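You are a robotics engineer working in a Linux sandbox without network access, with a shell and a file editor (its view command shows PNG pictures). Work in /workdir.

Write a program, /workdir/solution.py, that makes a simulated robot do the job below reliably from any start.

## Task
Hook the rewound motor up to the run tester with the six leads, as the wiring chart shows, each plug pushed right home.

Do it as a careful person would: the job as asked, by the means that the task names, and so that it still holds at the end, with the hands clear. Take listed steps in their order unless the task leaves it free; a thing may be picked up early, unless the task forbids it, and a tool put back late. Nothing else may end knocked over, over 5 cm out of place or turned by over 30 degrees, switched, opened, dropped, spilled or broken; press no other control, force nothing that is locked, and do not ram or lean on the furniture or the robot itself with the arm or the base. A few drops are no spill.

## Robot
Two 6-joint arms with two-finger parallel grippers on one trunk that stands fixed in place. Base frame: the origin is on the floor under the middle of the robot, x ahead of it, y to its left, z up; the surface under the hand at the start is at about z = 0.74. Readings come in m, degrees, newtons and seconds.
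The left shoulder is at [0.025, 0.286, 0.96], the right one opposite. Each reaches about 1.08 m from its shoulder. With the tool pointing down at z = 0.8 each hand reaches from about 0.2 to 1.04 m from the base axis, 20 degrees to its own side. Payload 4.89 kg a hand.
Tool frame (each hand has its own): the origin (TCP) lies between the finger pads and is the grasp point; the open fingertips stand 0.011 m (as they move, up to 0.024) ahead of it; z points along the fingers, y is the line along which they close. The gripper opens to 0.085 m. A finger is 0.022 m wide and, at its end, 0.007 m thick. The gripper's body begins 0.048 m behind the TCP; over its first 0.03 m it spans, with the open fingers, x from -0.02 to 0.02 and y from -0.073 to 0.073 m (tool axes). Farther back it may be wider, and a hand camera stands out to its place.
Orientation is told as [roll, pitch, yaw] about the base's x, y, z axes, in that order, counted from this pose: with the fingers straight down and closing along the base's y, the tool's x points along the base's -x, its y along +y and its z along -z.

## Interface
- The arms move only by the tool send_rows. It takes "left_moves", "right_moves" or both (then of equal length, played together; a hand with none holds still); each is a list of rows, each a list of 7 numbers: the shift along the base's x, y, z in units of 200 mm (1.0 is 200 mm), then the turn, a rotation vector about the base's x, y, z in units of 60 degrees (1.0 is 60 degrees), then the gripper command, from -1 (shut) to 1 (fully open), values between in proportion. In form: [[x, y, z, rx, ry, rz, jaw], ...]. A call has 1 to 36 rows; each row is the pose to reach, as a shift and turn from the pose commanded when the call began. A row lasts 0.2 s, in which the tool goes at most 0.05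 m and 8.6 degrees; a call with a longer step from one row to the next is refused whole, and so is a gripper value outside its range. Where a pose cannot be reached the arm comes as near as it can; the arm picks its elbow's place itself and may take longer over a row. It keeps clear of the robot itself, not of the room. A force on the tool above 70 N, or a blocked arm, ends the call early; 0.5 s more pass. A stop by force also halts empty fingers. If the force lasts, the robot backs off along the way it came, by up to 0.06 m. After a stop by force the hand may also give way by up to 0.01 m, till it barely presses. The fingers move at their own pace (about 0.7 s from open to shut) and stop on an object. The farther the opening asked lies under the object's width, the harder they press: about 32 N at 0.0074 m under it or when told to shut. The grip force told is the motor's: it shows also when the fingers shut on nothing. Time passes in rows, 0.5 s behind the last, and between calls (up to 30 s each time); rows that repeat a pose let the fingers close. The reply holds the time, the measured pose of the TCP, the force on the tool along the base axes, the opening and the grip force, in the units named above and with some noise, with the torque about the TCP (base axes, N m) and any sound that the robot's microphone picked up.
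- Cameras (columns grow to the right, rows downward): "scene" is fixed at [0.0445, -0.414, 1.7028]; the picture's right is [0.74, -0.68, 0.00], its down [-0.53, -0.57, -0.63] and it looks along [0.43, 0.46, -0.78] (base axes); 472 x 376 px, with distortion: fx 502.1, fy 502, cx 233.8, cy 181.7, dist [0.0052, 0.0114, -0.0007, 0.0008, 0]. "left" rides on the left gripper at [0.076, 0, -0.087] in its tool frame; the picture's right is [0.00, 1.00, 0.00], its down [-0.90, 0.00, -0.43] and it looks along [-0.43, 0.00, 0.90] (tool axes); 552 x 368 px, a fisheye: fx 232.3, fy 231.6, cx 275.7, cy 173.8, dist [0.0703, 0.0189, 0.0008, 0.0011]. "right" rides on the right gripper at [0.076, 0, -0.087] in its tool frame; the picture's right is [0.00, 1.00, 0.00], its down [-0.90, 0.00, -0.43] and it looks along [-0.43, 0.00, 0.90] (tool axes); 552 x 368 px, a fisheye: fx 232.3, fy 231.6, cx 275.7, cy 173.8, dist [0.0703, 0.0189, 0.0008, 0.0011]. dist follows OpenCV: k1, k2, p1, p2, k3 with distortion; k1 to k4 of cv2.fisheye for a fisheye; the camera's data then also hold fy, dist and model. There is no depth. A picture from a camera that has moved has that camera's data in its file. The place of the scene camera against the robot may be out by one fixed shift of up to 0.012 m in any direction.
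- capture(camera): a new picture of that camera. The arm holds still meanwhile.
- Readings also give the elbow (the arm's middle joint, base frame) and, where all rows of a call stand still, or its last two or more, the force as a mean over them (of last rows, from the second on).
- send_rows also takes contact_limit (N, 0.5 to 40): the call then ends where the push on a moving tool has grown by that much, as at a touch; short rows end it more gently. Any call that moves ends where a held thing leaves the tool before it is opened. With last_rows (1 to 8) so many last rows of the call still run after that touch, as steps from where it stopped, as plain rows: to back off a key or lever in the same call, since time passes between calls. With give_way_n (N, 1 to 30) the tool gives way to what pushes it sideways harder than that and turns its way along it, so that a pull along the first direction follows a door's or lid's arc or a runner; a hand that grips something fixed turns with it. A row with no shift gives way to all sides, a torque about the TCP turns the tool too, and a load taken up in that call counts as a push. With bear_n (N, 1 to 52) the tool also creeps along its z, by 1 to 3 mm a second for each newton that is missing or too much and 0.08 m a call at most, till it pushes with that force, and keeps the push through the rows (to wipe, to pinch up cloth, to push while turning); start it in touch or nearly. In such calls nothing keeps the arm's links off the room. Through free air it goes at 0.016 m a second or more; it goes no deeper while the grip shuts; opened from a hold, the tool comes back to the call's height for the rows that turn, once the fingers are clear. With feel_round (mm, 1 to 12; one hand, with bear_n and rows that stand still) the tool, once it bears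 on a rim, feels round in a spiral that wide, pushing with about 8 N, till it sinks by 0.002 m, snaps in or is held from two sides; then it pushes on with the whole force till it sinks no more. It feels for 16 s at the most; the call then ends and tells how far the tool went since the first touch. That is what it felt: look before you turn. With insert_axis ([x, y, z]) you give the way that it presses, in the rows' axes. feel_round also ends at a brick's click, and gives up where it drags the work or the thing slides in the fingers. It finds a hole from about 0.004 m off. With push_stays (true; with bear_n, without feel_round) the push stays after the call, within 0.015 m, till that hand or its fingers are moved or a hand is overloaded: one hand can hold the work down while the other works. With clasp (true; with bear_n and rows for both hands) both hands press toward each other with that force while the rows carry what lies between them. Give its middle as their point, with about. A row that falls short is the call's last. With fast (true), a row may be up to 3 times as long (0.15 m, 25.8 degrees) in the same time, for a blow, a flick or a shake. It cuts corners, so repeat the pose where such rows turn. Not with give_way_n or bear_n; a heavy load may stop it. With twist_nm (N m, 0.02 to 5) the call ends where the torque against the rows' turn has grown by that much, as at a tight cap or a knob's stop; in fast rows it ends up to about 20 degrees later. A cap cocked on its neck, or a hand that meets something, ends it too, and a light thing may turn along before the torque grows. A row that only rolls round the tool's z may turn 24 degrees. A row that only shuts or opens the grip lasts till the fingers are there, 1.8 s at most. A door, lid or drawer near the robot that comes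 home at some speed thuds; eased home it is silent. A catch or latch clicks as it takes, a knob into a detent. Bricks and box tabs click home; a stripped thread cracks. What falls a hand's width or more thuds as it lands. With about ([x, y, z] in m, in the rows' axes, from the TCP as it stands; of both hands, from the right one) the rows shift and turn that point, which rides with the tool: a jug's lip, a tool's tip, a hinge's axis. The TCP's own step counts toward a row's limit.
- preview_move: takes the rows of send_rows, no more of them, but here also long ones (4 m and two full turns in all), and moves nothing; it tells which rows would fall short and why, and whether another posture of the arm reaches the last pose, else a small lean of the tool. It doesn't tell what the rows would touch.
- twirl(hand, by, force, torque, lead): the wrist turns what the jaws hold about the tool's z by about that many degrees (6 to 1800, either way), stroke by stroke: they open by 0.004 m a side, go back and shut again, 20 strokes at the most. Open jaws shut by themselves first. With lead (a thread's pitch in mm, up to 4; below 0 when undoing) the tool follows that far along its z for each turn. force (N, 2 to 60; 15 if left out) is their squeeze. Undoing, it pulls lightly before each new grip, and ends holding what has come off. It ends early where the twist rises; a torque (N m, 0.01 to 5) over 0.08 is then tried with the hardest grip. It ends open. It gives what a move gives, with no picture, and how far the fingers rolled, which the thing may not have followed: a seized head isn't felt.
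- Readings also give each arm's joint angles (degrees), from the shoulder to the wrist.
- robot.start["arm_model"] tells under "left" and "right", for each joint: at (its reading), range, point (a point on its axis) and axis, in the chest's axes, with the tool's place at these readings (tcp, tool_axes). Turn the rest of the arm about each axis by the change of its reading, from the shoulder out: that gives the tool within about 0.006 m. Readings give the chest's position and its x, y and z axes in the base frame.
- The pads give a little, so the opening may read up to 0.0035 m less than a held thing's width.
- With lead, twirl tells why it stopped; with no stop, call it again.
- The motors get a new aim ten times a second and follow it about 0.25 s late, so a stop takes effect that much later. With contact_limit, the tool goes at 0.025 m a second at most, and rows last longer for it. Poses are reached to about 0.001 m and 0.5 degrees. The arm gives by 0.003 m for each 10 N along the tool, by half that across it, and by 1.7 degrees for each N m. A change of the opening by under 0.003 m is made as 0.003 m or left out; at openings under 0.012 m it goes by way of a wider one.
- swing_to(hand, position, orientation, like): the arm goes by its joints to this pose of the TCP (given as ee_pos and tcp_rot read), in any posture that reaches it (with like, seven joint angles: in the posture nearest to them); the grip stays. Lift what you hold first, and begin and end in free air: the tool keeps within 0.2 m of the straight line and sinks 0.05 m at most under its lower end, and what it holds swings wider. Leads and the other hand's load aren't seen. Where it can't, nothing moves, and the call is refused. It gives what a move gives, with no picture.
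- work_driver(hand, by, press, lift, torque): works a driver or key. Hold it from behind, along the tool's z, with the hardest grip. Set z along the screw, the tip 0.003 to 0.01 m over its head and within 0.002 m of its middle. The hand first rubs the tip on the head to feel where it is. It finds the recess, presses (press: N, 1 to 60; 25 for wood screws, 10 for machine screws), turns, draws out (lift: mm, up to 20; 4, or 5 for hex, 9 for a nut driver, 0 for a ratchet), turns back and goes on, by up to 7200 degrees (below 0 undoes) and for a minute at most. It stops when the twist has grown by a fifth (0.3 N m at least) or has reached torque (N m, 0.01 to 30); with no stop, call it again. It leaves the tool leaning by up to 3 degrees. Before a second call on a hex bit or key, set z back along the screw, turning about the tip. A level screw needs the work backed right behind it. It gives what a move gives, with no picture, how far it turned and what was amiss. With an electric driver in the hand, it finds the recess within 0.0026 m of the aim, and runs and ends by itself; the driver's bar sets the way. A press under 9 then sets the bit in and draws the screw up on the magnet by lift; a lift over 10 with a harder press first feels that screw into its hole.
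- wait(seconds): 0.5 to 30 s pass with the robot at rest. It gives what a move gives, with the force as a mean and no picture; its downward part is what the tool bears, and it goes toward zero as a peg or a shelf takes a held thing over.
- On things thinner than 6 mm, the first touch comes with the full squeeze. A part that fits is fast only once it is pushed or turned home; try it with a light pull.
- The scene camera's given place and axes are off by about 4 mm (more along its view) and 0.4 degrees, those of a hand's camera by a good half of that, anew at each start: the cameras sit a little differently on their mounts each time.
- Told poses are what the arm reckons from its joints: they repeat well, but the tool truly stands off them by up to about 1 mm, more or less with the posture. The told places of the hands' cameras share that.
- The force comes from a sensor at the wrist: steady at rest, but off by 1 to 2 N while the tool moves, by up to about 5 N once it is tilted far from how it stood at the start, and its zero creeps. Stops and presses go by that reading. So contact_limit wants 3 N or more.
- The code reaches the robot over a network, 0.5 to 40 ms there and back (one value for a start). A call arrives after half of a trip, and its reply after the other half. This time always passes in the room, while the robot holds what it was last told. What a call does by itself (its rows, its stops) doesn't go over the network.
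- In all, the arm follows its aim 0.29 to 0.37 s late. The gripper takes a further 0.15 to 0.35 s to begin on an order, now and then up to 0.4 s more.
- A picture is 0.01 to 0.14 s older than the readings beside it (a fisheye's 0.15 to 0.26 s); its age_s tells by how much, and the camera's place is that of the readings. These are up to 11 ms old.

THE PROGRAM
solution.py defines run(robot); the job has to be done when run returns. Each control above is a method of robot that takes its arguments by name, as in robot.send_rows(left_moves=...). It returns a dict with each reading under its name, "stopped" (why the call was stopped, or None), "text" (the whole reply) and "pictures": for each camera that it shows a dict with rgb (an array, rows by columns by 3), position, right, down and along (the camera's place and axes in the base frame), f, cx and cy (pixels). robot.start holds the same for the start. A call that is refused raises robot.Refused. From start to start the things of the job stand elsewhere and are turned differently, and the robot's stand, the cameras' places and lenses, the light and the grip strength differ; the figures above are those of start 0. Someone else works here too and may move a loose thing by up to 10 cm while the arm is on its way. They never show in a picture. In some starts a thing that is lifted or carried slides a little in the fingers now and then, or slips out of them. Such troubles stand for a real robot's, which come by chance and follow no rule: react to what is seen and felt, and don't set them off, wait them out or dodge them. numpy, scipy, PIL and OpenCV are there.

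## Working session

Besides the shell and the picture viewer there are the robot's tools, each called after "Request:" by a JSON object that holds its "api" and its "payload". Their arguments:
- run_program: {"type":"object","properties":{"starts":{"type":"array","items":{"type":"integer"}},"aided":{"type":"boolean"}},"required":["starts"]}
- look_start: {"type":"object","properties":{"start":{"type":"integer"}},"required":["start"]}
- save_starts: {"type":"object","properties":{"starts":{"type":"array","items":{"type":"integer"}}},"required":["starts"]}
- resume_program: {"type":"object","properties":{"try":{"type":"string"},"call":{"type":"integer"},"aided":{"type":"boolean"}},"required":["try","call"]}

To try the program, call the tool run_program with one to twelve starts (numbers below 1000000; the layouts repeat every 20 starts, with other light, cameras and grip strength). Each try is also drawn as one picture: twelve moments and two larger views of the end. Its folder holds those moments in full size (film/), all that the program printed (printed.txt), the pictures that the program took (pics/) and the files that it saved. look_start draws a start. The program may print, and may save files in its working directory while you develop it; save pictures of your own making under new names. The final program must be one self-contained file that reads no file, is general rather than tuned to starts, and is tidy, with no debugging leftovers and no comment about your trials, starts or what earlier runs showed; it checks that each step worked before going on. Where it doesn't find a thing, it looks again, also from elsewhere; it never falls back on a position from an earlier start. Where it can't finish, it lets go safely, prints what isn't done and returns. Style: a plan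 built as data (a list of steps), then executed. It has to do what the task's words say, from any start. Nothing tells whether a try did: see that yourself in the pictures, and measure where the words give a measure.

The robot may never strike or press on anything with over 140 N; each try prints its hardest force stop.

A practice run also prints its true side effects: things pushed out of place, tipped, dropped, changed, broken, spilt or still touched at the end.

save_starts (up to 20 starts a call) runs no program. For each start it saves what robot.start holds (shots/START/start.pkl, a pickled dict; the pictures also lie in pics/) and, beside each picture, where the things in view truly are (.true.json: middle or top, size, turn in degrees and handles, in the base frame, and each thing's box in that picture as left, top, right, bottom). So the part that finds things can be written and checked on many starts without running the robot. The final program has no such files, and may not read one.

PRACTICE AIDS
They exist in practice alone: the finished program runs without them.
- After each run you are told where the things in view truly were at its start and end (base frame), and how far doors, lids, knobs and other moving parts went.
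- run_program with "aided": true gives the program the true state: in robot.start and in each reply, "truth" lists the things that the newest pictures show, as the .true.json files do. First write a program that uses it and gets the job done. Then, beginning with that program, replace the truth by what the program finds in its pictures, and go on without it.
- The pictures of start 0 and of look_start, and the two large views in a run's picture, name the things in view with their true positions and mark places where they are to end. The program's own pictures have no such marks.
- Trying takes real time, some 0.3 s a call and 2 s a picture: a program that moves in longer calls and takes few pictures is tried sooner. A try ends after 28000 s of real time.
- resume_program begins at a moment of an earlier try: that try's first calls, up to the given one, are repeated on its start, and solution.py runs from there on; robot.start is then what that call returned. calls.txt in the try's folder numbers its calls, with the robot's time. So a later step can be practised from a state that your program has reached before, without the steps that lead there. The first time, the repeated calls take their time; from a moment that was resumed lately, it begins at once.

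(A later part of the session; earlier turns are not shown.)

```bash
cd /workdir; cat src/10_head.py src/40_arm.py src/50_cell.py
```

```text
"""Hook the motor up to the run tester with the six leads."""
from collections import Counter, namedtuple
from itertools import product, takewhile

import cv2
import numpy as np
from scipy.optimize import least_squares
from scipy.spatial.transform import Rotation

# ---------------------------------------------------------------- the things of the job (metres)

TABLE = 0.74
PLUG_RADIUS, PIN, BODY, TAIL = 0.006, 0.016, 0.028, 0.010
CORD = 0.004
DISC_RADIUS = 0.009
COLOURS = ("red", "yellow", "green", "blue", "white")

# The wiring chart.
Lead = namedtuple("Lead", "colour motor tester")
LEADS = {
    "red": Lead("red", "U", "L1"),
    "yellow": Lead("yellow", "V", "L2"),
    "blue": Lead("blue", "W", "L3"),
    "green": Lead("green", "EARTH", "PE"),
    "first white": Lead("white", "P1", "T1"),
    "second white": Lead("white", "P2", "T2"),
}

# A device's frame: origin amid its sockets, x away from the robot, y to the left.
# Sockets are name: (x, y, colour); boxes are (x from, x to, y from, y to, height).
Model = namedtuple("Model", "height inward sockets boxes")
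MODELS = {
    "motor": Model(
        0.1515, (0, 0, -1),
        {"U": (-0.023, 0.042, "red"), "V": (-0.023, 0.0, "yellow"), "W": (-0.023, -0.042, "blue"),
         "EARTH": (0.023, 0.042, "green"), "P1": (0.023, 0.0, "white"), "P2": (0.023, -0.042, "white")},
        ((-0.046, 0.056, -0.067, 0.067, 0.151), (-0.066, 0.072, -0.118, 0.082, 0.125),
         (-0.008, 0.014, 0.082, 0.122, 0.075))),
    "tester": Model(
        0.051, (1, 0, 0),
        {"L1": (0, 0.090, "red"), "L2": (0, 0.054, "yellow"), "L3": (0, 0.018, "blue"),
         "PE": (0, -0.018, "green"), "T1": (0, -0.054, "white"), "T2": (0, -0.090, "white")},
        ((0.0, 0.14, -0.114, 0.114, 0.12),)),
}

# ---------------------------------------------------------------- geometry

UP = np.array([0.0, 0.0, 1.0])


def unit(v):
    v = np.asarray(v, float)
    return v / np.linalg.norm(v)


def heading(degrees):
    return np.array([np.cos(np.radians(degrees)), np.sin(np.radians(degrees)), 0.0])


def bearing(v):
    return float(np.degrees(np.arctan2(v[1], v[0])))


def wrap(degrees):
    return (degrees + 180.0) % 360.0 - 180.0


def turn(vector):
    """The rotation matrix of a rotation vector in radians."""
    return cv2.Rodrigues(np.asarray(vector, float))[0]


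def turn_between(a, b):
    """The rotation vector, in radians, that takes orientation a to orientation b."""
    return Rotation.from_matrix(b @ a.T).as_rotvec()


def tool_frame(z, towards_x):
    z = unit(z)
    x = unit(towards_x - z * (towards_x @ z))
    return np.column_stack([x, np.cross(z, x), z])


class Device:
    """The motor or the tester, standing on the table at (x, y) and turned by yaw degrees."""

    def __init__(self, name, x, y, yaw):
        self.name, self.model = name, MODELS[name]
        self.pose = np.array([x, y, yaw], float)
        self.origin = np.array([x, y, TABLE])
        self.axes = np.column_stack([heading(yaw), heading(yaw + 90), UP])
        self.inward = self.axes @ self.model.inward
        across = self.axes[:, 1]
        self.face_axes = across, np.cross(self.inward, across)

    def point(self, x, y, height=0.0):
        return self.origin + self.axes @ (x, y, height)

    def socket(self, name):
        x, y, _ = self.model.sockets[name]
        return self.point(x, y, self.model.height)

    def corners(self):
        return [np.array([self.point(x, y, z) for x in b[:2] for y in b[2:4] for z in (0, b[4])])
                for b in self.model.boxes]

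    def distance(self, points):
        """The distance of each point from the device's boxes."""
        local = (np.atleast_2d(points) - self.origin) @ self.axes
        gaps = [np.maximum(np.maximum((b[0], b[2], -1) - local, local - (b[1], b[3], b[4])), 0)
                for b in self.model.boxes]
        return np.min([np.linalg.norm(g, axis=1) for g in gaps], axis=0)

    def hides(self, points, eye, margin=0.003):
        """Which of the points the device covers, seen from the eye."""
        local = (points - self.origin) @ self.axes
        sight = (eye - points) @ self.axes + 1e-9
        hidden = False
        for b in self.model.boxes:
            low = (np.array([b[0], b[2], -1]) - margin - local) / sight
            high = (np.array([b[1], b[3], b[4]]) + margin - local) / sight
            enter, leave = np.minimum(low, high).max(-1), np.maximum(low, high).min(-1)
            hidden = hidden | ((enter < leave) & (leave > 0) & (enter < 1))
        return hidden


# ---------------------------------------------------------------- the arms

JOINTS = [0, 1, 3, 4, 5, 6]
TOOL_DOWN = np.diag([-1.0, 1.0, -1.0])
FULL_OPENING = 0.085
PARKING = {"left": (-10, -25, 62, 37, 130, 0), "right": (-58, -21, 92, 71, 90, -58)}
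CAMERA = np.array([0.076, 0.0, -0.087])
FINGER_CORNER = np.array([-0.011, 0.0, 0.0235])
# Balls (x, y, z, radius) that cover the nearly shut gripper; the first FINGER_BALLS are its fingertips.
FINGER_BALLS = 4
GRIPPER = np.array(
    [(0, s * y, z, r) for y, z, r in ((0.008, 0.012, 0.012), (0.012, -0.010, 0.014), (0.026, -0.027, 0.015),
                                      (0.040, -0.044, 0.014), (0.053, -0.062, 0.015), (0.028, -0.072, 0.024))
     for s in (-1, 1)]
    + [(0, 0, -0.10, 0.04), (0, 0, -0.14, 0.04), (0, 0, -0.18, 0.043), (0, 0, -0.242, 0.06),
       (0.083, 0, -0.102, 0.028), (0.05, 0, -0.12, 0.015)])

Pose = namedtuple("Pose", "position rotation")


def shifted(pose, shift):
    return Pose(pose.position + shift, pose.rotation)


def yawed(rotation, degrees):
    return turn(np.radians(degrees) * UP) @ rotation


class Kinematics:
    """One arm's joints, kept in the posture family that it starts in and away from its singular poses."""

    def __init__(self, start, side):
        model, chest = start["arm_model"][side], np.array(start["chest position"])
        self.home = np.radians(model["at"])[JOINTS]
        self.limits = np.radians(model["range"])[JOINTS]
        self.limits[2], self.limits[4] = np.radians((18, 158.5)), np.radians((18, 162))
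        self.points = np.array(model["point"])[JOINTS] + chest
        self.axes = np.array([unit(model["axis"][j]) for j in JOINTS])
        self.tool = Pose(np.array(model["tcp"]) + chest,
                         Rotation.from_matrix(np.array(model["tool_axes"]).T).as_matrix())

    def forward(self, joints):
        """The tool's pose, and a point on and the direction of each joint's axis."""
        rotation, shift, points, axes = np.eye(3), np.zeros(3), np.empty((6, 3)), np.empty((6, 3))
        for i, change in enumerate(joints - self.home):
            points[i], axes[i] = rotation @ self.points[i] + shift, rotation @ self.axes[i]
            rotation = rotation @ turn(self.axes[i] * change)
            shift = points[i] - rotation @ self.points[i]
        return Pose(rotation @ self.tool.position + shift, rotation @ self.tool.rotation), points, axes

    def inverse(self, pose, near=None):
        """The joints that reach the pose inside their ranges, or None."""
        joints = np.array(self.home if near is None else near)
        for _ in range(40):
            now, points, axes = self.forward(joints)
            error = np.r_[pose.position - now.position, 0.3 * cv2.Rodrigues(pose.rotation @ now.rotation.T)[0][:, 0]]
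            if np.linalg.norm(error) < 2e-4:
                if near is None:
                    joints[5] = np.radians(wrap(np.degrees(joints[5])))
                return joints if self.slack(joints) > (3 if near is None else 0.5) else None
            jacobian = np.vstack([np.cross(axes, now.position - points).T, 0.3 * axes.T])
            change = np.linalg.solve(jacobian.T @ jacobian + 1e-4 * np.eye(6), jacobian.T @ error)
            joints += change * min(1, 0.5 / np.abs(change).max())
        return None

    def slack(self, joints):
        """How many degrees the tightest joint has left."""
        return np.degrees(np.minimum(joints - self.limits[:, 0], self.limits[:, 1] - joints).min())

    def outward(self, position):
        """The level direction in which the arm points when its wrist is at the position."""
        offset = (self.tool.position - self.points[0]) @ self.axes[1] * np.sign(self.axes[1][1])
        reach = (position - self.points[0])[:2]
        return heading(bearing(reach) - np.degrees(np.arcsin(offset / max(np.linalg.norm(reach), 0.2))))

    def balls(self, joints):
        """Balls (x, y, z, radius) that cover the gripper and the arm."""
        pose, points, axes = self.forward(joints)
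        gripper = np.column_stack([pose.position + GRIPPER[:, :3] @ pose.rotation.T, GRIPPER[:, 3]])
        upper_end = points[2] + axes[1] * ((points[1] - points[2]) @ axes[1])
        links = [(points[1], upper_end, 0.07, 5), (points[2], points[3], 0.06, 7), (points[3], points[4], 0.06, 3)]
        return np.vstack([gripper] + [np.column_stack([np.linspace(a, b, n), np.full(n, radius)])
                                      for a, b, radius, n in links])


class Hand:
    """One arm: what it was last told and what it last read."""

    def __init__(self, robot, side):
        self.side, self.arm = side, Kinematics(robot.start, side)
        self.parking = self.arm.forward(np.radians(PARKING[side]))[0]
        self.parked = self.arm.balls(np.radians(PARKING[side]))
        self.mount = np.zeros(6)
        self.hold, self.lead, self.way_back = None, None, []
        self.read(robot.start)
        self.idle = self.force
        self.pose, self.jaw = self.measured, 2 * min(self.opening / FULL_OPENING, 1) - 1

    def read(self, reply):
        side = self.side
        rotation = Rotation.from_euler("xyz", reply[side + "_tcp_rot"], degrees=True).as_matrix() @ TOOL_DOWN
        self.measured = Pose(np.array(reply[side + "_ee_pos"]), rotation)
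        self.joints = np.radians(reply[side + "_joint angles"])[JOINTS]
        self.force = np.array(reply[side + "_ft_force"])
        self.opening = reply[side + "_opening"]

    def set_opening(self, opening):
        self.jaw = 2 * opening / FULL_OPENING - 1

    def rows(self, poses):
        """The rows of one call along the poses; they end short of half a turn."""
        rows = [[*((pose.position - self.pose.position) / 0.2).tolist(),
                 *(np.degrees(turn_between(self.pose.rotation, pose.rotation)) / 60).tolist(), float(self.jaw)]
                for pose in poses]
        return list(takewhile(lambda row: np.linalg.norm(row[3:6]) < 2.8, rows))

    def holding(self):
        return bool(self.hold) and self.hold.widths[0] < self.opening < self.hold.widths[1]

    def tip(self):
        return self.measured.position + self.measured.rotation @ self.hold.tip


def between(a, b, share):
    return Pose(a.position + (b.position - a.position) * share,
                turn(turn_between(a.rotation, b.rotation) * share) @ a.rotation)


def paced(poses, step=0.04, angle=8.0):
    """Evenly spaced rows along a line of poses, none longer than step metres or angle degrees."""
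    marks = np.cumsum([0] + [max(np.linalg.norm(b.position - a.position) / step,
                                 np.degrees(np.linalg.norm(turn_between(a.rotation, b.rotation))) / angle, 1e-6)
                             for a, b in zip(poses, poses[1:])])
    places = np.interp(np.linspace(0, marks[-1], int(np.ceil(marks[-1])) + 1)[1:], marks, np.arange(len(poses)))
    firsts = np.minimum(places.astype(int), len(poses) - 2)
    return [between(poses[i], poses[i + 1], place - i) for i, place in zip(firsts, places)]


def turning(points, first, last, yaw):
    """Poses along the points that go from the first orientation to the last by way of that yaw."""
    marks = np.cumsum([0, *(np.linalg.norm(np.diff(points, axis=0), axis=1) + 1e-6)])
    rest = turn_between(first, yawed(last, -yaw))
    places = np.union1d(marks, np.linspace(0, marks[-1], 13))
    return [Pose(np.array([np.interp(place, marks, axis) for axis in np.transpose(points)]),
                 yawed(turn(rest * place / marks[-1]) @ first, yaw * place / marks[-1])) for place in places]


def facing(azimuth, tilt):
    """The tool leaning tilt degrees from straight down, its fingers and its camera towards the azimuth."""
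    ahead, tilt = heading(azimuth), np.radians(tilt)
    return tool_frame(ahead * np.sin(tilt) - UP * np.cos(tilt), ahead)


def viewpoint(target, distance, rotation):
    """The pose from which the hand's camera sees the target in the part of the picture free of fingers."""
    return Pose(target - rotation @ (CAMERA + distance * np.array([-0.21, 0, 0.98])), rotation)


class Hold:
    """How a plug sits in the fingers: their tilt, and their lowest corner's place behind its front and over its foot."""

    def __init__(self, tilt, back, lift=0.0007, widths=(0.0085, 0.0135)):
        self.tilt, self.back, self.lift, self.widths = tilt, back, lift, widths
        self.pin = np.array([np.cos(np.radians(tilt)), 0, np.sin(np.radians(tilt))])
        self.under = np.array([-self.pin[2], 0, self.pin[0]])
        self.tip = FINGER_CORNER - (PLUG_RADIUS - lift) * self.under + (back + PIN) * self.pin

    def from_behind(self):
        """The hold on the plug's tail, with the fingers' front corners just behind its body."""
        ahead, _, above = -2 * FINGER_CORNER[0] * self.pin
        return Hold(self.tilt, BODY + 0.002 + ahead, PLUG_RADIUS - 0.001 - above, (0.0042, 0.0085))

    def lying(self, plug, skew=0.0, aside=0.0):
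        """The tool's pose, fingertips on the bench, about a lying plug."""
        rotation = facing(plug.azimuth + skew, self.tilt)
        spot = plug.centre + (BODY / 2 - self.back) * heading(plug.azimuth) + aside * rotation[:, 1]
        return Pose(np.r_[spot[:2], TABLE] - rotation @ FINGER_CORNER, rotation)

    def azimuth(self, rotation):
        """The way the pin points, or would point if it were pitched up level."""
        return bearing(rotation @ (self.pin - self.under))

    def entering(self, device, socket, spin, depth=0.0):
        """The tool's pose, spun about the pin by spin degrees, with the pin that deep in the socket."""
        upright = device.axes[:, 0] if abs(device.inward[2]) > 0.5 else -UP
        under = turn(np.radians(spin) * device.inward) @ upright
        rotation = tool_frame(self.pin[2] * device.inward + self.pin[0] * under, device.inward)
        return Pose(device.socket(socket) + depth * device.inward - rotation @ self.tip, rotation)

# ---------------------------------------------------------------- moving about the bench

TRUNK_RADIUS = 0.13
BASE_RADIUS = 0.15      # how near the wrist may come to the axis that the arm swings about


class Setback(Exception):
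    """A step did not work this time."""


class Cell:
    """Both hands, what is known to stand on the bench, and safe moves among it."""

    def __init__(self, robot):
        self.robot = robot
        self.hands = {side: Hand(robot, side) for side in ("left", "right")}
        self.devices = {}
        self.plugged = set()
        self.snapped = False

    def other(self, hand):
        return self.hands["right" if hand.side == "left" else "left"]

    def middle(self):
        return np.mean([device.origin for device in self.devices.values()], axis=0)

    def look(self, hand):
        return View(self.robot.capture(camera=hand.side)["pictures"][hand.side], hand.mount)

    def play(self, paths, **options):
        """Send each hand along its rows of poses, in as many calls as that takes; returns the last reply."""
        count, first = max(len(path) for path in paths.values()), 0
        while first < count:
            parts = {hand: [path[min(i, len(path) - 1)] for i in range(first, min(first + 36, count))]
                     for hand, path in paths.items()}
            rows = {hand: hand.rows(part) for hand, part in parts.items()}
            size = min(len(hand_rows) for hand_rows in rows.values())
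            reply = self.robot.send_rows(**{hand.side + "_moves": rows[hand][:size] for hand in rows}, **options)
            self.snapped |= "snap" in reply["text"]
            for hand in self.hands.values():
                hand.read(reply)
            short = reply["stopped"] or "bear_n" in options or "as far as the arm can" in reply["text"]
            for hand, part in parts.items():
                hand.pose = hand.measured if short else part[size - 1]
            first = count if short else first + size
        return reply

    def move(self, hand, *poses, step=0.04, rest=0, **options):
        """Move straight through the poses and stay there for rest more rows."""
        return self.play({hand: paced([hand.pose, *poses], step) + [poses[-1]] * rest}, **options)

    def set_fingers(self, hand, opening):
        hand.set_opening(opening)
        return self.play({hand: [hand.pose]})

    def clearance(self, hand, joints, others=None, fingers=True, cords=False):
        """The least gap between the arm and the room, the devices, the plugs in them and the other arm's balls."""
        balls = hand.arm.balls(joints)
        centres, radii = balls[:, :3], balls[:, 3]
        gaps = [centres[FINGER_BALLS:, 2] - radii[FINGER_BALLS:] - TABLE,
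                (np.hypot(centres[:, 0], centres[:, 1]) - radii - TRUNK_RADIUS)[:len(GRIPPER)],
                np.linalg.norm((centres[-1:] - hand.arm.points[0])[:, :2], axis=1) - BASE_RADIUS]
        others = self.other(hand).parked if others is None else others
        gaps.append((np.linalg.norm(centres[:, None] - others[:, :3], axis=2) - others[:, 3]).min(1) - radii - 0.02)
        if len(self.devices) == len(MODELS):
            x, y, z = (centres - self.middle()).T
            chart = np.column_stack([0.17 + 0.25 * np.maximum(z - 0.1, 0) - x, np.abs(y) - 0.28, z - 0.48])
            gaps += [np.linalg.norm(np.maximum(chart, 0), axis=1) - radii, 0.675 - y - radii, 0.45 - x - radii]
        if not fingers:
            centres, radii = centres[FINGER_BALLS:], radii[FINGER_BALLS:]
        elif hand.hold:
            tool = hand.arm.forward(joints)[0]
            centres, radii = np.vstack([centres, tool.position + tool.rotation @ hand.hold.tip]), np.r_[radii, 0.008]
        gaps += [device.distance(centres) - radii for device in self.devices.values()]
        for name, socket in self.plugged:
            device = self.devices[name]
            for out, radius in [(0.008, 0.007), (0.022, 0.007), (0.034, 0.005)] + [(0.055, 0.025)] * cords:
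                gaps.append(np.linalg.norm(centres - device.socket(socket) + out * device.inward, axis=1)
                            - radii - radius)
        return min(gap.min() for gap in gaps)

    def room_at(self, hand, *poses, **options):
        """The least clearance at a few poses close together; minus one where one of them is out of reach."""
        joints, room = None, np.inf
        for pose in poses:
            joints = hand.arm.inverse(pose, joints)
            if joints is None or hand.arm.slack(joints) < 3.5:
                return -1.0
            room = min(room, self.clearance(hand, joints, **options))
        return room

    def clearest(self, hand, lines):
        """The first line of poses that keeps clear of everything, or else one that only brushes past cords."""
        other = self.other(hand)
        others, best, best_gap = other.arm.balls(other.joints), None, -np.inf
        for line in lines:
            gaps, joints = [self.clearance(hand, hand.joints, others, cords=True)], hand.joints
            for pose in line:
                joints = hand.arm.inverse(pose, joints)
                if joints is None:
                    break
                gaps.append(self.clearance(hand, joints, others, cords=True))
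            else:
                wanted = np.full(len(gaps), 0.015)
                wanted[:4] = np.minimum(wanted[:4], gaps[0] - 0.002)
                wanted[-4:] = np.minimum(wanted[-4:], gaps[-1] - 0.002)
                gap = min(gaps - wanted)
                if gap >= 0:
                    return line
                if gap > best_gap:
                    best, best_gap = line, gap
        if best_gap < -0.014:
            raise Setback("there is no clear way for the %s hand" % hand.side)
        return best

    def routes(self, hand, goal, height):
        """Lines of poses to the goal that cross at that height or more, drawn in where the arm is stretched."""
        start, first, last = hand.pose, hand.joints, hand.arm.inverse(goal)
        if last is None:
            return
        shares = np.linspace(0, 1, 13)
        rotations = [hand.arm.forward(first + (last - first) * share)[0].rotation for share in shares]
        rotations[0], rotations[-1] = start.rotation, goal.rotation
        for slant, (rise, bow) in product((0, 0.7), ((0, 0), (0.04, 0), (0.02, 0.06), (0.08, 0), (0.08, 0.08), (0.13, 0),
                                                     (0.13, 0.12), (0.2, 0), (0.2, 0.12), (0.28, 0.06), (0.1, -0.08))):
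            a, b = (p + max(height + rise - p[2], 0) * (UP - slant * hand.arm.outward(p))
                    for p in (start.position, goal.position))
            crossing = [Pose(a + (b - a) * share + np.sin(np.pi * share) * np.array([-bow, 0, rise / 2]), rotation)
                        for share, rotation in zip(shares, rotations)]
            yield [between(start, crossing[0], 0.5), *crossing, between(crossing[-1], goal, 0.5), goal]

    def travel(self, goals, height=TABLE + 0.1, rest=2):
        """Take each hand to its goal by a clear route."""
        paths = {hand: paced([hand.pose, *self.clearest(hand, self.routes(hand, goal, height))]) + [goal] * rest
                 for hand, goal in goals.items()}
        reply = self.play(paths)
        for hand, goal in goals.items():
            if reply["stopped"] or np.linalg.norm(hand.measured.position - goal.position) > 0.01:
                raise Setback("the %s hand did not arrive" % hand.side)
            if rest:
                hand.pose = hand.measured

    def park(self, hand):
        if np.linalg.norm(hand.pose.position - hand.parking.position) > 0.02:
            self.travel({hand: hand.parking}, height=TABLE + 0.25, rest=0)
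```

```bash
cd /workdir; cat src/55_bench.py src/70_plan.py
```

```text
# ---------------------------------------------------------------- keeping track of what lies on the bench

NARROW = 0.021
GROUND = Grid((0.1, 1.0), (-0.8, 0.8), TABLE + PLUG_RADIUS, 0.005)
# Where to look for a lost plug, from the point midway between the devices.
SWEEP = ((-0.13, -0.44), (-0.15, -0.24), (-0.15, -0.04), (-0.15, 0.16), (0.05, -0.42), (-0.15, 0.36), (0.04, 0.4),
         (0.02, 0.0))
# From where a device is looked at once plugs stand in it: (azimuth, tilt) of the hand.
LOOKS = {"motor": ((30, 12), (100, 12), (170, 12)), "tester": ((0, 35), (-50, 25), (50, 25))}


class Bench(Cell):
    """Looking: where the devices stand and where the leads lie."""

    def __init__(self, robot):
        super().__init__(robot)
        self.loose = {lead: [] for lead in LEADS}
        self.last_seen = {}
        self.searches = 0
        self.lying = {colour: np.zeros(GROUND.shape, bool) for colour in COLOURS}

    def survey(self):
        """Find both devices, measure how the hands' cameras sit, and note where the leads lie."""
        for hand in self.hands.values():
            hand.set_opening(NARROW)
        views = []
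        for x, y in ((0.46, 0.21), (0.62, 0.27), (0.78, 0.21), (0.40, 0.4), (0.62, 0.16)):
            self.travel({hand: Pose(np.array([x, y * side, 1.04]), facing(180, 0))
                         for hand, side in zip(self.hands.values(), (1, -1))})
            views += [(hand.side, self.look(hand)) for hand in self.hands.values()]
            found = {name: locate_device(name, [view for _, view in views]) for name in MODELS if len(views) > 2}
            if found and all(found.values()):
                break
        else:
            raise Setback("the motor or the tester is not to be seen")
        self.devices, overviews = found, list(views)
        for hand in self.hands.values():
            views += [(hand.side, view) for view in self.circle_devices(hand)]
        mounts, self.devices = calibrate(self.devices, [
            (side, name, sighting) for side, view in views for name, device in self.devices.items()
            for sighting in find_discs(view, device, 0.009)])
        for side, mount in mounts.items():
            self.hands[side].mount = mount
        log("mounts", mounts, {n: d.pose for n, d in self.devices.items()})
        flats = [Flat(view.remounted(mounts[side]), view.position, 0.36, self.devices.values())
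                 for side, view in overviews]
        for flat in reversed(flats):
            self.note_cords(flat)
        self.sort_plugs(flats)
        log("loose", {k: [(p.centre[:2], round(p.azimuth), round(p.score, 2)) for p in v] for k, v in self.loose.items()})

    def circle_devices(self, hand):
        """Close views of both devices from several sides."""
        motor, tester = self.devices["motor"], self.devices["tester"]
        panel, face = motor.point(0, 0, motor.model.height), tester.point(-0.06, 0, tester.model.height)
        side = 1 if hand.side == "left" else -1
        stations = [(face, 0.17, tester.pose[2], 40), (face, 0.2, tester.pose[2] + 60 * side, 25),
                    (panel, 0.17, 30 * side, 12), (panel, 0.17, 100 * side, 12), (panel, 0.18, 180, 5)]
        self.park(self.other(hand))
        for target, distance, azimuth, tilt in stations:
            pose = viewpoint(target, distance, facing(azimuth, tilt))
            if self.room_at(hand, pose) > 0.02:
                self.travel({hand: pose})
                yield self.look(hand)

    def on_bench(self, points):
        x, y, _ = np.moveaxis(points - self.middle(), -1, 0)
        return (-0.32 < x) & (x < 0.17) & (np.abs(y) < 0.66)

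    def sort_plugs(self, flats):
        """Give each lead the plugs of its colour that lie together; of like leads, the right one comes first."""
        for colour in COLOURS:
            plugs = distinct([plug for flat in flats for plug in flat.plugs(colour) if self.on_bench(plug.centre)], 0.011)
            leads, groups = [lead for lead in LEADS if LEADS[lead].colour == colour], []
            while plugs and len(groups) < len(leads):
                near = [np.linalg.norm(plug.centre - plugs[0].centre) < 0.15 for plug in plugs]
                groups.append([plug for plug, close in zip(plugs, near) if close][:2])
                plugs = [plug for plug, close in zip(plugs, near) if not close]
            self.loose.update(zip(leads, sorted(groups, key=lambda group: group[0].centre[1])))

    def note_cords(self, flat):
        points = GROUND.points()
        seen = flat.grid.read(flat.seen.astype(np.float32), points) > 0.9
        for colour, lying in self.lying.items():
            lying[seen] = flat.grid.read(cv2.dilate(flat.maps[colour], flat.grid.disc(0.005)), points)[seen] > 0.5

    def note_plugs(self, lead, flat):
        """Bring the lead's known loose plugs up to date with a view; returns those that it shows."""
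        eye, colour = flat.view.position, LEADS[lead].colour
        taken = [self.devices[name].socket(socket) - 0.016 * self.devices[name].inward for name, socket in self.plugged
                 if MODELS[name].sockets[socket][2] == colour]
        taken += [plug.centre for other in LEADS if other != lead for plug in self.loose[other] if plug.colour == colour]
        shown = [plug for plug in flat.plugs(colour) if self.on_bench(plug.centre) and plug.score > 0.75
                 and all(np.linalg.norm(np.cross(unit(plug.centre - eye), point - eye)) > 0.018 for point in taken)]
        unseen = [plug for plug in self.loose[lead] if not flat.shows(plug.centre)]
        self.loose[lead] = distinct(shown + unseen, 0.011)[:2 - len(self.plugged_ends(lead))]
        log("shown", lead, [(p.centre[:2], round(p.azimuth), round(p.score, 2)) for p in flat.plugs(colour)])
        return [plug for plug in self.loose[lead] if any(plug is other for other in shown)]

    def plugged_ends(self, lead):
        return [name for name in MODELS if (name, getattr(LEADS[lead], name)) in self.plugged]

    def vantage(self, hand, point, azimuth):
        """A pose from which the hand sees the point from straight above, or None."""
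        poses = (viewpoint(point, distance, facing(azimuth + change, 12))
                 for change in (0, 30, -30, 60, -60, 100, -100, 140, -140, 180) for distance in (0.23, 0.28, 0.34))
        return next((pose for pose in poses if self.room_at(hand, pose, cords=True) > 0.02), None)

    def viewer(self, point, azimuth):
        """A hand that can look down on the point, or None."""
        hands = sorted(self.hands.values(), key=lambda hand: (hand.side == "left") == (point[1] < self.middle()[1] + 0.12))
        return next((hand for hand in hands if self.vantage(hand, point, azimuth)), None)

    def inspect(self, hand, point, azimuth):
        """A flat view of the bench round the point."""
        pose = self.vantage(hand, point, azimuth)
        if pose is None:
            raise Setback("a place on the bench cannot be looked at")
        self.park(self.other(hand))
        self.travel({hand: pose}, height=pose.position[2])
        flat = Flat(self.look(hand), point, 0.16, self.devices.values())
        self.note_cords(flat)
        return flat

    def search(self, lead):
        """Look for the lead's loose plugs where it was last seen, then all over the bench; returns whether one shows."""
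        places = [self.middle() + (x, y, PLUG_RADIUS) for x, y in SWEEP]
        if lead in self.last_seen:
            last = np.r_[self.last_seen[lead][:2], GROUND.z]
            places = [last] + sorted(places, key=lambda place: np.linalg.norm(place - last))
        self.searches += 1
        azimuth = 90 * (self.searches % 2)
        for place in places:
            viewer = self.viewer(place, azimuth)
            if viewer and self.note_plugs(lead, self.inspect(viewer, place, azimuth)):
                return True
        return False

    def free_bench(self, lead):
        """A map of the distance from the cords of other colours."""
        others = np.any([lying for colour, lying in self.lying.items() if colour != LEADS[lead].colour], axis=0)
        return cv2.distanceTransform((~others).astype(np.uint8), cv2.DIST_L2, 5) * GROUND.step

    def bare_cord(self, lead, avoid):
        """The spot where the lead's cord lies most in the open, away from the spots to avoid; or None."""
        lying = self.lying[LEADS[lead].colour] & self.on_bench(GROUND.points())
        points = GROUND.points()[lying]
        worth = np.minimum(self.free_bench(lead)[lying], 0.04)
        worth += 0.4 * np.min([np.minimum(device.distance(points), 0.1) for device in self.devices.values()], axis=0)
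        worth -= 0.15 * np.linalg.norm((points - self.last_seen.get(lead, self.middle()))[:, :2], axis=1)
        for spot, radius in avoid:
            worth[np.linalg.norm((points - spot)[:, :2], axis=1) < radius] = -np.inf
        return points[np.argmax(worth)] if np.isfinite(worth).any() else None

    def free_discs(self, device, views):
        return [sighting for view in views for sighting in find_discs(view, device, 0.009)
                if (device.name, sighting[1]) not in self.plugged]

    def correct(self, hand, name):
        """Correct a device's place by what the hand sees of its free sockets now; returns whether it sees any."""
        device = self.devices[name]
        sightings = self.free_discs(device, [self.look(hand)])
        self.devices[name], agreeing = fit_device(device, sightings, 0.5)
        log("recheck", [s[1] for s in sightings], agreeing, (self.devices[name].pose - device.pose) * (1000, 1000, 1))
        return agreeing > 0

    def check(self, hand, name):
        """Look at a device's free sockets; unless they are where expected, find its place anew from several sides."""
        device, views = self.devices[name], []
        target = device.point(0, 0, device.model.height) - 0.03 * device.inward * (1, 1, 0)
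        for azimuth, tilt in LOOKS[name]:
            poses = (viewpoint(target, distance, facing(azimuth, tilt)) for distance in (0.25, 0.29))
            pose = next((pose for pose in poses if self.room_at(hand, pose, cords=True) > 0.02), None)
            if pose:
                self.park(self.other(hand))
                self.travel({hand: pose}, height=pose.position[2])
                views.append(self.look(hand))
                sightings = self.free_discs(device, views)
                fitted, agreeing = fit_device(device, sightings, 0.2)
                log("check", name, [s[1] for s in sightings], agreeing, (fitted.pose - device.pose) * (1000, 1000, 1))
                if agreeing and max(np.linalg.norm(fitted.socket(s[1]) - device.socket(s[1])) for s in sightings) < 0.002:
                    return
        if views:
            self.devices[name] = fitted if agreeing >= 2 else locate_device(name, views) or device


# ---------------------------------------------------------------- the plan

# Each step is a method of the job, its arguments, and how often it is tried. The tester's sockets are filled from
# left to right, so that no cord on its way to the motor crosses a socket that is still free.
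Step = namedtuple("Step", "action arguments tries")
PLAN = [
    Step("survey", (), 2),
    *(Step(action, (lead,), 7) for lead in LEADS for action in ("plug_tester", "plug_motor")),
    Step("withdraw", (), 2),
]


def perform(job, step):
    """Try a step until it works; returns None, or else what went wrong last."""
    trouble = None
    for _ in range(step.tries):
        try:
            log("=====", step.action, *step.arguments)
            getattr(job, step.action)(*step.arguments)
            return None
        except Exception as setback:
            trouble = setback
            log("SETBACK", step.arguments, setback, "" if isinstance(setback, Setback) else "CRASH " + repr(__import__("traceback").format_exc()))
            job.robot.capture(camera="scene")
        try:
            job.recover(*step.arguments)
        except Exception as setback:
            trouble = setback
            log("SETBACK in recover", setback, "" if isinstance(setback, Setback) else "CRASH " + repr(__import__("traceback").format_exc()))
    return trouble


def execute(job, plan):
    for step in plan:
        trouble = perform(job, step)
        if trouble:
            print("Not done: %s %s: %s" % (step.action, " ".join(step.arguments), trouble))
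        if trouble and not job.devices:
            return


def run(robot):
    execute(Job(robot), PLAN)
```

```bash
cd /workdir; sed -n 1,260p src/60_job.py
```

```text
# ---------------------------------------------------------------- handling the leads

GRIP_BACK = 0.020       # how far behind its front a plug is taken
STANDOFF = 0.035        # how far before its socket a pin stops for a last look
HANG = 0.58             # the height of the hand from which a lead hangs clear of the bench
SPAN = 0.44             # how far from one plug the other may lie with the cord still slack
SNAG = 6.5              # the rise in pull, in newtons, that tells of a caught cord
AWKWARD = 2.5           # the cost of a grasp from which the plug is first moved to a better place
SKEWS = (0, 10, -10, 20, -20, 30, -30, 40, -40)
GIVE = 0.00042          # metres that arm and pads yield for each newton along the pin
# For each device: how the fingers may lean on the plug and the hand be spun about the pin, best first; from where
# the hand comes to the socket; and which way it leaves.
Entry = namedtuple("Entry", "tilts spins approach retreat")
ENTRIES = {
    "tester": Entry({45: 0, 55: 0.4, 35: 0.8, 28: 1.2, 21: 1.8}, (10, 20, 0, 30, -10, 40, -20, 50, -30, 60, -40, -50),
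                    (-0.02, -0.02, 0.07), (-0.02, 0, 0.07)),
    "motor": Entry({55: 0, 45: 1.2}, (15, 0, 30, -15, -30, -45, -60, -75, -90), (-0.01, -0.06, 0.04), (-0.04, 0, 0.06)),
}

# A way to hold a plug for its socket, with the last joint's angle there; and a way to take a lying plug so.
Option = namedtuple("Option", "cost hold spin roll")
Grasp = namedtuple("Grasp", "cost plug option skew opening pose")


class Job(Bench):
    """The right hand plugs the leads in; the left one holds the tester and fetches what lies too far off."""

    def __init__(self, robot):
        super().__init__(robot)
        self.worker, self.helper = self.hands["right"], self.hands["left"]
        self.braced = self.doubted = False
        self.failed_grasps = []
        self.failed_entries = Counter()
        self.troubles = Counter()
        self.aim = dict.fromkeys(MODELS, 0.0)

    # ------------------------------------------------------------ choosing

    def options(self, name, socket):
        """For each lean of the fingers, the best way for the working hand to enter the socket."""
        hand, device, entry, options = self.worker, self.devices[name], ENTRIES[name], []
        for tilt, tilt_cost in entry.tilts.items():
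            hold, ways = Hold(tilt, GRIP_BACK), []
            for rank, spin in enumerate(entry.spins):
                before = hold.entering(device, socket, spin, -STANDOFF)
                poses = [hold.entering(device, socket, spin, PIN), hold.from_behind().entering(device, socket, spin, PIN),
                         before, shifted(before, entry.approach)]
                room = self.room_at(hand, *poses, shifted(poses[1], entry.retreat), fingers=False)
                if room > 0:
                    joints = [hand.arm.inverse(pose) for pose in poses]
                    cost = tilt_cost + 0.15 * rank + 100 * max(0.012 - room, 0) + 0.7 * self.failed_entries[socket, tilt]
                    ways.append(Option(cost + max(9 - min(map(hand.arm.slack, joints)), 0) / 3, hold, spin, joints[0][5]))
            options += sorted(ways, key=lambda way: way.cost)[:1]
        if not options:
            raise Setback("the socket is out of reach")
        return options

    def best_grasp(self, hand, plugs, options, flat=None, skews=SKEWS):
        """The best way for the hand to take one of the plugs, or None."""
        best = None
        for skew, option, plug in product(skews, options, plugs):
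            cost, opening = option.cost + (skew / 25) ** 2, NARROW + 0.0003 * abs(skew)
            if best and cost >= best.cost:
                continue
            clutter, aside = flat.clutter(plug, option.hold, skew, opening) if flat else (0, 0)
            pose = option.hold.lying(plug, skew, aside)
            room = self.room_at(hand, pose, shifted(pose, 0.06 * UP))
            if room < 0.003:
                continue
            joints = hand.arm.inverse(pose)
            cost += abs(joints[5] - option.roll) / 6 + max(22 - hand.arm.slack(joints), 0) / 6
            cost += 120 * max(0.014 - room, 0) + 8 * clutter + max(52 - np.degrees(joints[2]), 0) / 6
            cost += sum(2 for failed in self.failed_grasps if len(paced([failed, pose], 0.006, 7)) == 1)
            if not best or cost < best.cost:
                best = Grasp(cost, plug, option, skew, opening, pose)
        return best

    def free_spot(self, lead, xs, ys, best):
        """The spot of that range where a plug of the lead would lie free and handy, its pin to the right."""
        free, hold = self.free_bench(lead), Hold(max(ENTRIES["motor"].tilts), GRIP_BACK)
        outlet = self.devices["tester"].socket(LEADS[lead].tester)

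        def cost(offset):
            spot = self.middle() + (*offset, PLUG_RADIUS)
            gap = GROUND.read(free, spot + np.outer((-0.01, 0.02), heading(90))).min()
            room = self.room_at(self.worker, hold.lying(Plug(None, spot, -90, 1)))
            return (max(0.05 - gap, 0) + 2 * max(np.linalg.norm(spot - outlet) - SPAN, 0) + max(0.03 - room, 0)
                    + 0.15 * np.linalg.norm(np.subtract(offset, best)) + max(0.42 - spot[0], 0) * (spot[1] < -0.3))

        offset = min(product(np.arange(*xs, 0.015), np.arange(*ys, 0.015)), key=cost)
        log("spot", np.array(offset), round(cost(offset), 3))
        return Plug(LEADS[lead].colour, self.middle() + (*offset, PLUG_RADIUS), -90, 0.76)

    def right_spot(self, lead):
        return self.free_spot(lead, (-0.175, -0.07), (-0.49, -0.39), (-0.13, -0.45))

    def front_spot(self, lead):
        return self.free_spot(lead, (-0.215, -0.16), (-0.05, 0.09), (-0.2, 0.04))

    def aloft(self, position, roll):
        """A pose for carrying a plug level, with the wrist turned well to the side of its stop that roll lies on."""
        hand = self.worker
        return Pose(position, facing(bearing(hand.arm.outward(position)) + 22 * np.sign(roll), min(hand.hold.tilt, 36)))

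    def dips(self, hand):
        """Lines of poses that lift a plug off the bench and tip its pin down, so that crossing cords slide off."""
        start, azimuth = hand.pose, hand.hold.azimuth(hand.pose.rotation)
        for dip, out in product((33, 17, 0), (0, 0.025)):
            yield [shifted(start, 0.02 * UP), Pose(start.position + (-out, 0, 0.06), facing(azimuth, hand.hold.tilt - dip))]

    def hoists(self, over, roll):
        """Lines of poses that lift the lead till it hangs free and then take it to over."""
        hand, start = self.worker, self.worker.pose
        for pull, straight, extra in product((0, 0.06, 0.12, 0.2, 0.3), (0.19, 0.08), (0, 360, -360)):
            inwards = pull * unit((over - start.position) * (1, 1, 0))
            top = self.aloft(np.r_[start.position[:2], over[2]] + inwards, roll)
            yaw = wrap(hand.hold.azimuth(top.rotation) - hand.hold.azimuth(start.rotation)) + extra
            if abs(yaw) < 340:
                yield [*turning([start.position + straight * UP + inwards / 3, top.position],
                                start.rotation, top.rotation, yaw),
                       *(self.aloft(top.position + (over - top.position) * share, roll) for share in (0.25, 0.5, 0.75, 1))]

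    def descents(self, way, roll, goal):
        """Lines of poses that set the hanging plug down and draw its cord out along the way to the goal."""
        hand = self.worker
        down, drawn = (self.aloft(hand.pose.position + shift, roll) for shift in (-0.06 * UP, 0.06 * way - 0.09 * UP))
        for power, bow in product((1, 3, 0.5), (0, 0.04, 0.08)):
            line = []
            for share in np.linspace(0, 1, 9):
                position = drawn.position + (goal.position - drawn.position) * share + np.sin(np.pi * share) * bow * heading(0)
                line.append(between(self.aloft(position, roll), Pose(position, goal.rotation), share ** power))
            yield [down, *line]

    def arches(self, hand, lead, goal):
        """Lines of poses that take a plug from the bench round the front of the tester to the goal over the motor."""
        start, hold = hand.pose, hand.hold
        outlet, motor = self.devices["tester"].socket(LEADS[lead].tester), self.devices["motor"]
        azimuth = hold.azimuth(goal.rotation)
        level = facing(azimuth, hold.tilt)
        clockwise = (azimuth - hold.azimuth(start.rotation) - 90) % 360 - 270
        for rise, out, yaw in product((0, 0.03, -0.03), (0, 0.05, -0.05), (clockwise, clockwise + 360, clockwise - 360)):
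            lifted = start.position + 0.1 * UP
            front = outlet + (-0.17 - out, -0.03, 0.29 + rise)
            beside = motor.origin + (-0.10 - out, -0.14, 0.32 + rise)
            if abs(yaw) < 330:
                yield [between(start, shifted(start, 0.1 * UP), 0.5), *turning([lifted, front], start.rotation, level, yaw),
                       *turning([front, beside], level, goal.rotation, 0), shifted(goal, ENTRIES["motor"].approach), goal]

    def bracing_pose(self, socket, busy):
        """The helping hand's pose on the tester's top, clear of the working hand at the busy poses."""
        hand, tester = self.helper, self.devices["tester"]
        others = np.vstack([self.worker.arm.balls(self.worker.arm.inverse(pose)) for pose in busy])
        _, _, _, _, top = tester.model.boxes[0]
        ways = []
        for lean, x, aside, azimuth in product((0, 12, 24, 34), (0.07, 0.095), (0, 0.03, 0.06), (120, 90, 150, 60)):
            spot = tester.point(x, 0.5 * tester.model.sockets[socket][1] + aside, top)
            rotation = turn(np.radians(lean) * np.cross(hand.arm.outward(spot), UP)) @ facing(azimuth, 0)
            pose = Pose(spot - rotation[:, 2] * FINGER_CORNER[2], rotation)
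            cost = lean / 20 + 15 * aside + 10 * (x - 0.07)
            if not ways or cost < min(way[0] for way in ways):
                room = self.room_at(hand, pose, shifted(pose, 0.06 * UP), others=others, fingers=False, cords=True)
                if room > -0.012:
                    cost += max(20 - hand.arm.slack(hand.arm.inverse(pose)), 0) / 15
                    ways.append((cost + 150 * max(0.012 - room, 0), pose))
        if not ways:
            raise Setback("the tester cannot be held")
        log("brace cost", round(min(way[0] for way in ways), 2))
        return min(ways, key=lambda way: way[0])[1]

    # ------------------------------------------------------------ taking up, carrying and putting down

    def lower(self, hand, pose):
        """Lower the fingertips until they touch; returns how far above the pose that was."""
        self.move(hand, shifted(pose, 0.016 * UP), step=0.02, rest=1)
        self.move(hand, shifted(pose, -0.006 * UP), step=0.003, contact_limit=4)
        return hand.measured.position[2] - pose.position[2]

    def rise(self, hand):
        self.move(hand, shifted(hand.pose, 0.06 * UP), step=0.02, rest=1)
        hand.pose = hand.measured

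    def close_grasp(self, hand, lead, options, limit):
        """The best way to take a plug of the lead as a close look shows it; None if its cost is over the limit."""
        limit -= 1.2 * self.troubles[lead]
        grasp = self.best_grasp(hand, self.loose[lead], options)
        for _ in range(3):
            log("far cost", hand.side, grasp and round(grasp.cost - grasp.option.cost, 2))
            if not grasp or grasp.cost - grasp.option.cost > limit:
                return None
            expected = self.last_seen[lead] = grasp.plug.centre
            flat = self.inspect(hand, expected, grasp.plug.azimuth + grasp.skew)
            grasp = self.best_grasp(hand, self.note_plugs(lead, flat), options, flat)
            if grasp and np.linalg.norm(grasp.plug.centre - expected) < 0.06:
                log("grasp", hand.side, round(grasp.cost, 2), grasp.plug.centre[:2], round(grasp.plug.azimuth), "tilt", grasp.option.hold.tilt,
                    "spin", grasp.option.spin, "skew", grasp.skew, flat.clutter(grasp.plug, grasp.option.hold, grasp.skew, grasp.opening))
                return grasp if grasp.cost - grasp.option.cost < limit + 2.5 else None
            grasp = grasp or self.best_grasp(hand, self.loose[lead], options)
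        return None

    def pick(self, hand, lead, grasp):
        """Lower the fingers to the bench round a plug or a cord and shut them on it."""
        self.failed_grasps.append(grasp.pose)
        hand.set_opening(grasp.opening)
        self.travel({hand: shifted(grasp.pose, 0.06 * UP)}, rest=1)
        height = self.lower(hand, grasp.pose)
        log("touch", round(height * 1000, 1))
        if height > 0.003:
            self.set_fingers(hand, grasp.opening - 0.0055)
            height = self.lower(hand, grasp.pose)
            log("touch", round(height * 1000, 1))
        hand.hold, hand.lead = grasp.option.hold, lead
        if height < 0.0035:
            self.move(hand, shifted(hand.pose, 0.0008 * UP))
            self.set_fingers(hand, 0)
        if height >= 0.0035 or not hand.holding():
            self.let_go(hand)
            self.rise(hand)
            raise Setback("the fingers did not get the lead")
        self.failed_grasps.pop()
        hand.way_back, hand.idle = [hand.pose], hand.force
        self.loose[lead] = [plug for plug in self.loose[lead] if plug is not grasp.plug]
        self.lying[LEADS[lead].colour][:] = False
        self.look(hand)

    def carry(self, hand, line, stretch=3, step=0.033, rest=0):
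        """Follow the line with a lead, a stretch of rows at a time, as long as it stays held and its cord is free."""
        rows = paced([hand.pose, *line], step) + [line[-1]] * rest
        for first in range(0, len(rows), stretch):
            pull, part = hand.force, rows[first:first + stretch]
            reply = self.play({hand: part})
            if not hand.holding() or "left the tool" in reply["text"]:
                raise Setback("the lead slipped out of the fingers")
            if reply["stopped"] or max(np.linalg.norm(hand.force - pull), np.linalg.norm(hand.force - hand.idle) / 2.5) > SNAG:
                raise Setback("the cord is caught")
            if np.linalg.norm(hand.measured.position - part[-1].position) > 0.012:
                raise Setback("the %s hand did not arrive" % hand.side)
            hand.way_back += part

    def put_down(self, hand, pose):
        """Lay the held plug on the bench at the pose and let go of it."""
        self.lower(hand, pose)
        self.move(hand, shifted(hand.pose, 0.001 * UP))
        azimuth = hand.hold.azimuth(hand.pose.rotation)
        centre = hand.tip() - (PIN + BODY / 2) * heading(azimuth)
        self.loose[hand.lead].insert(0, Plug(LEADS[hand.lead].colour, np.r_[centre[:2], GROUND.z], azimuth, 0.76))
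        self.let_go(hand)
        self.rise(hand)

    def let_go(self, hand):
        self.last_seen[hand.lead] = hand.tip()
        self.set_fingers(hand, NARROW)
        hand.hold = None

    def bring_out(self, lead):
        """With either hand, move a plug of the lead to the open bench; returns False if no plug can be taken."""
        offers = []
        for hand in self.hands.values():
            place = self.right_spot(lead) if hand is self.worker and self.plugged_ends(lead) else self.front_spot(lead)
```

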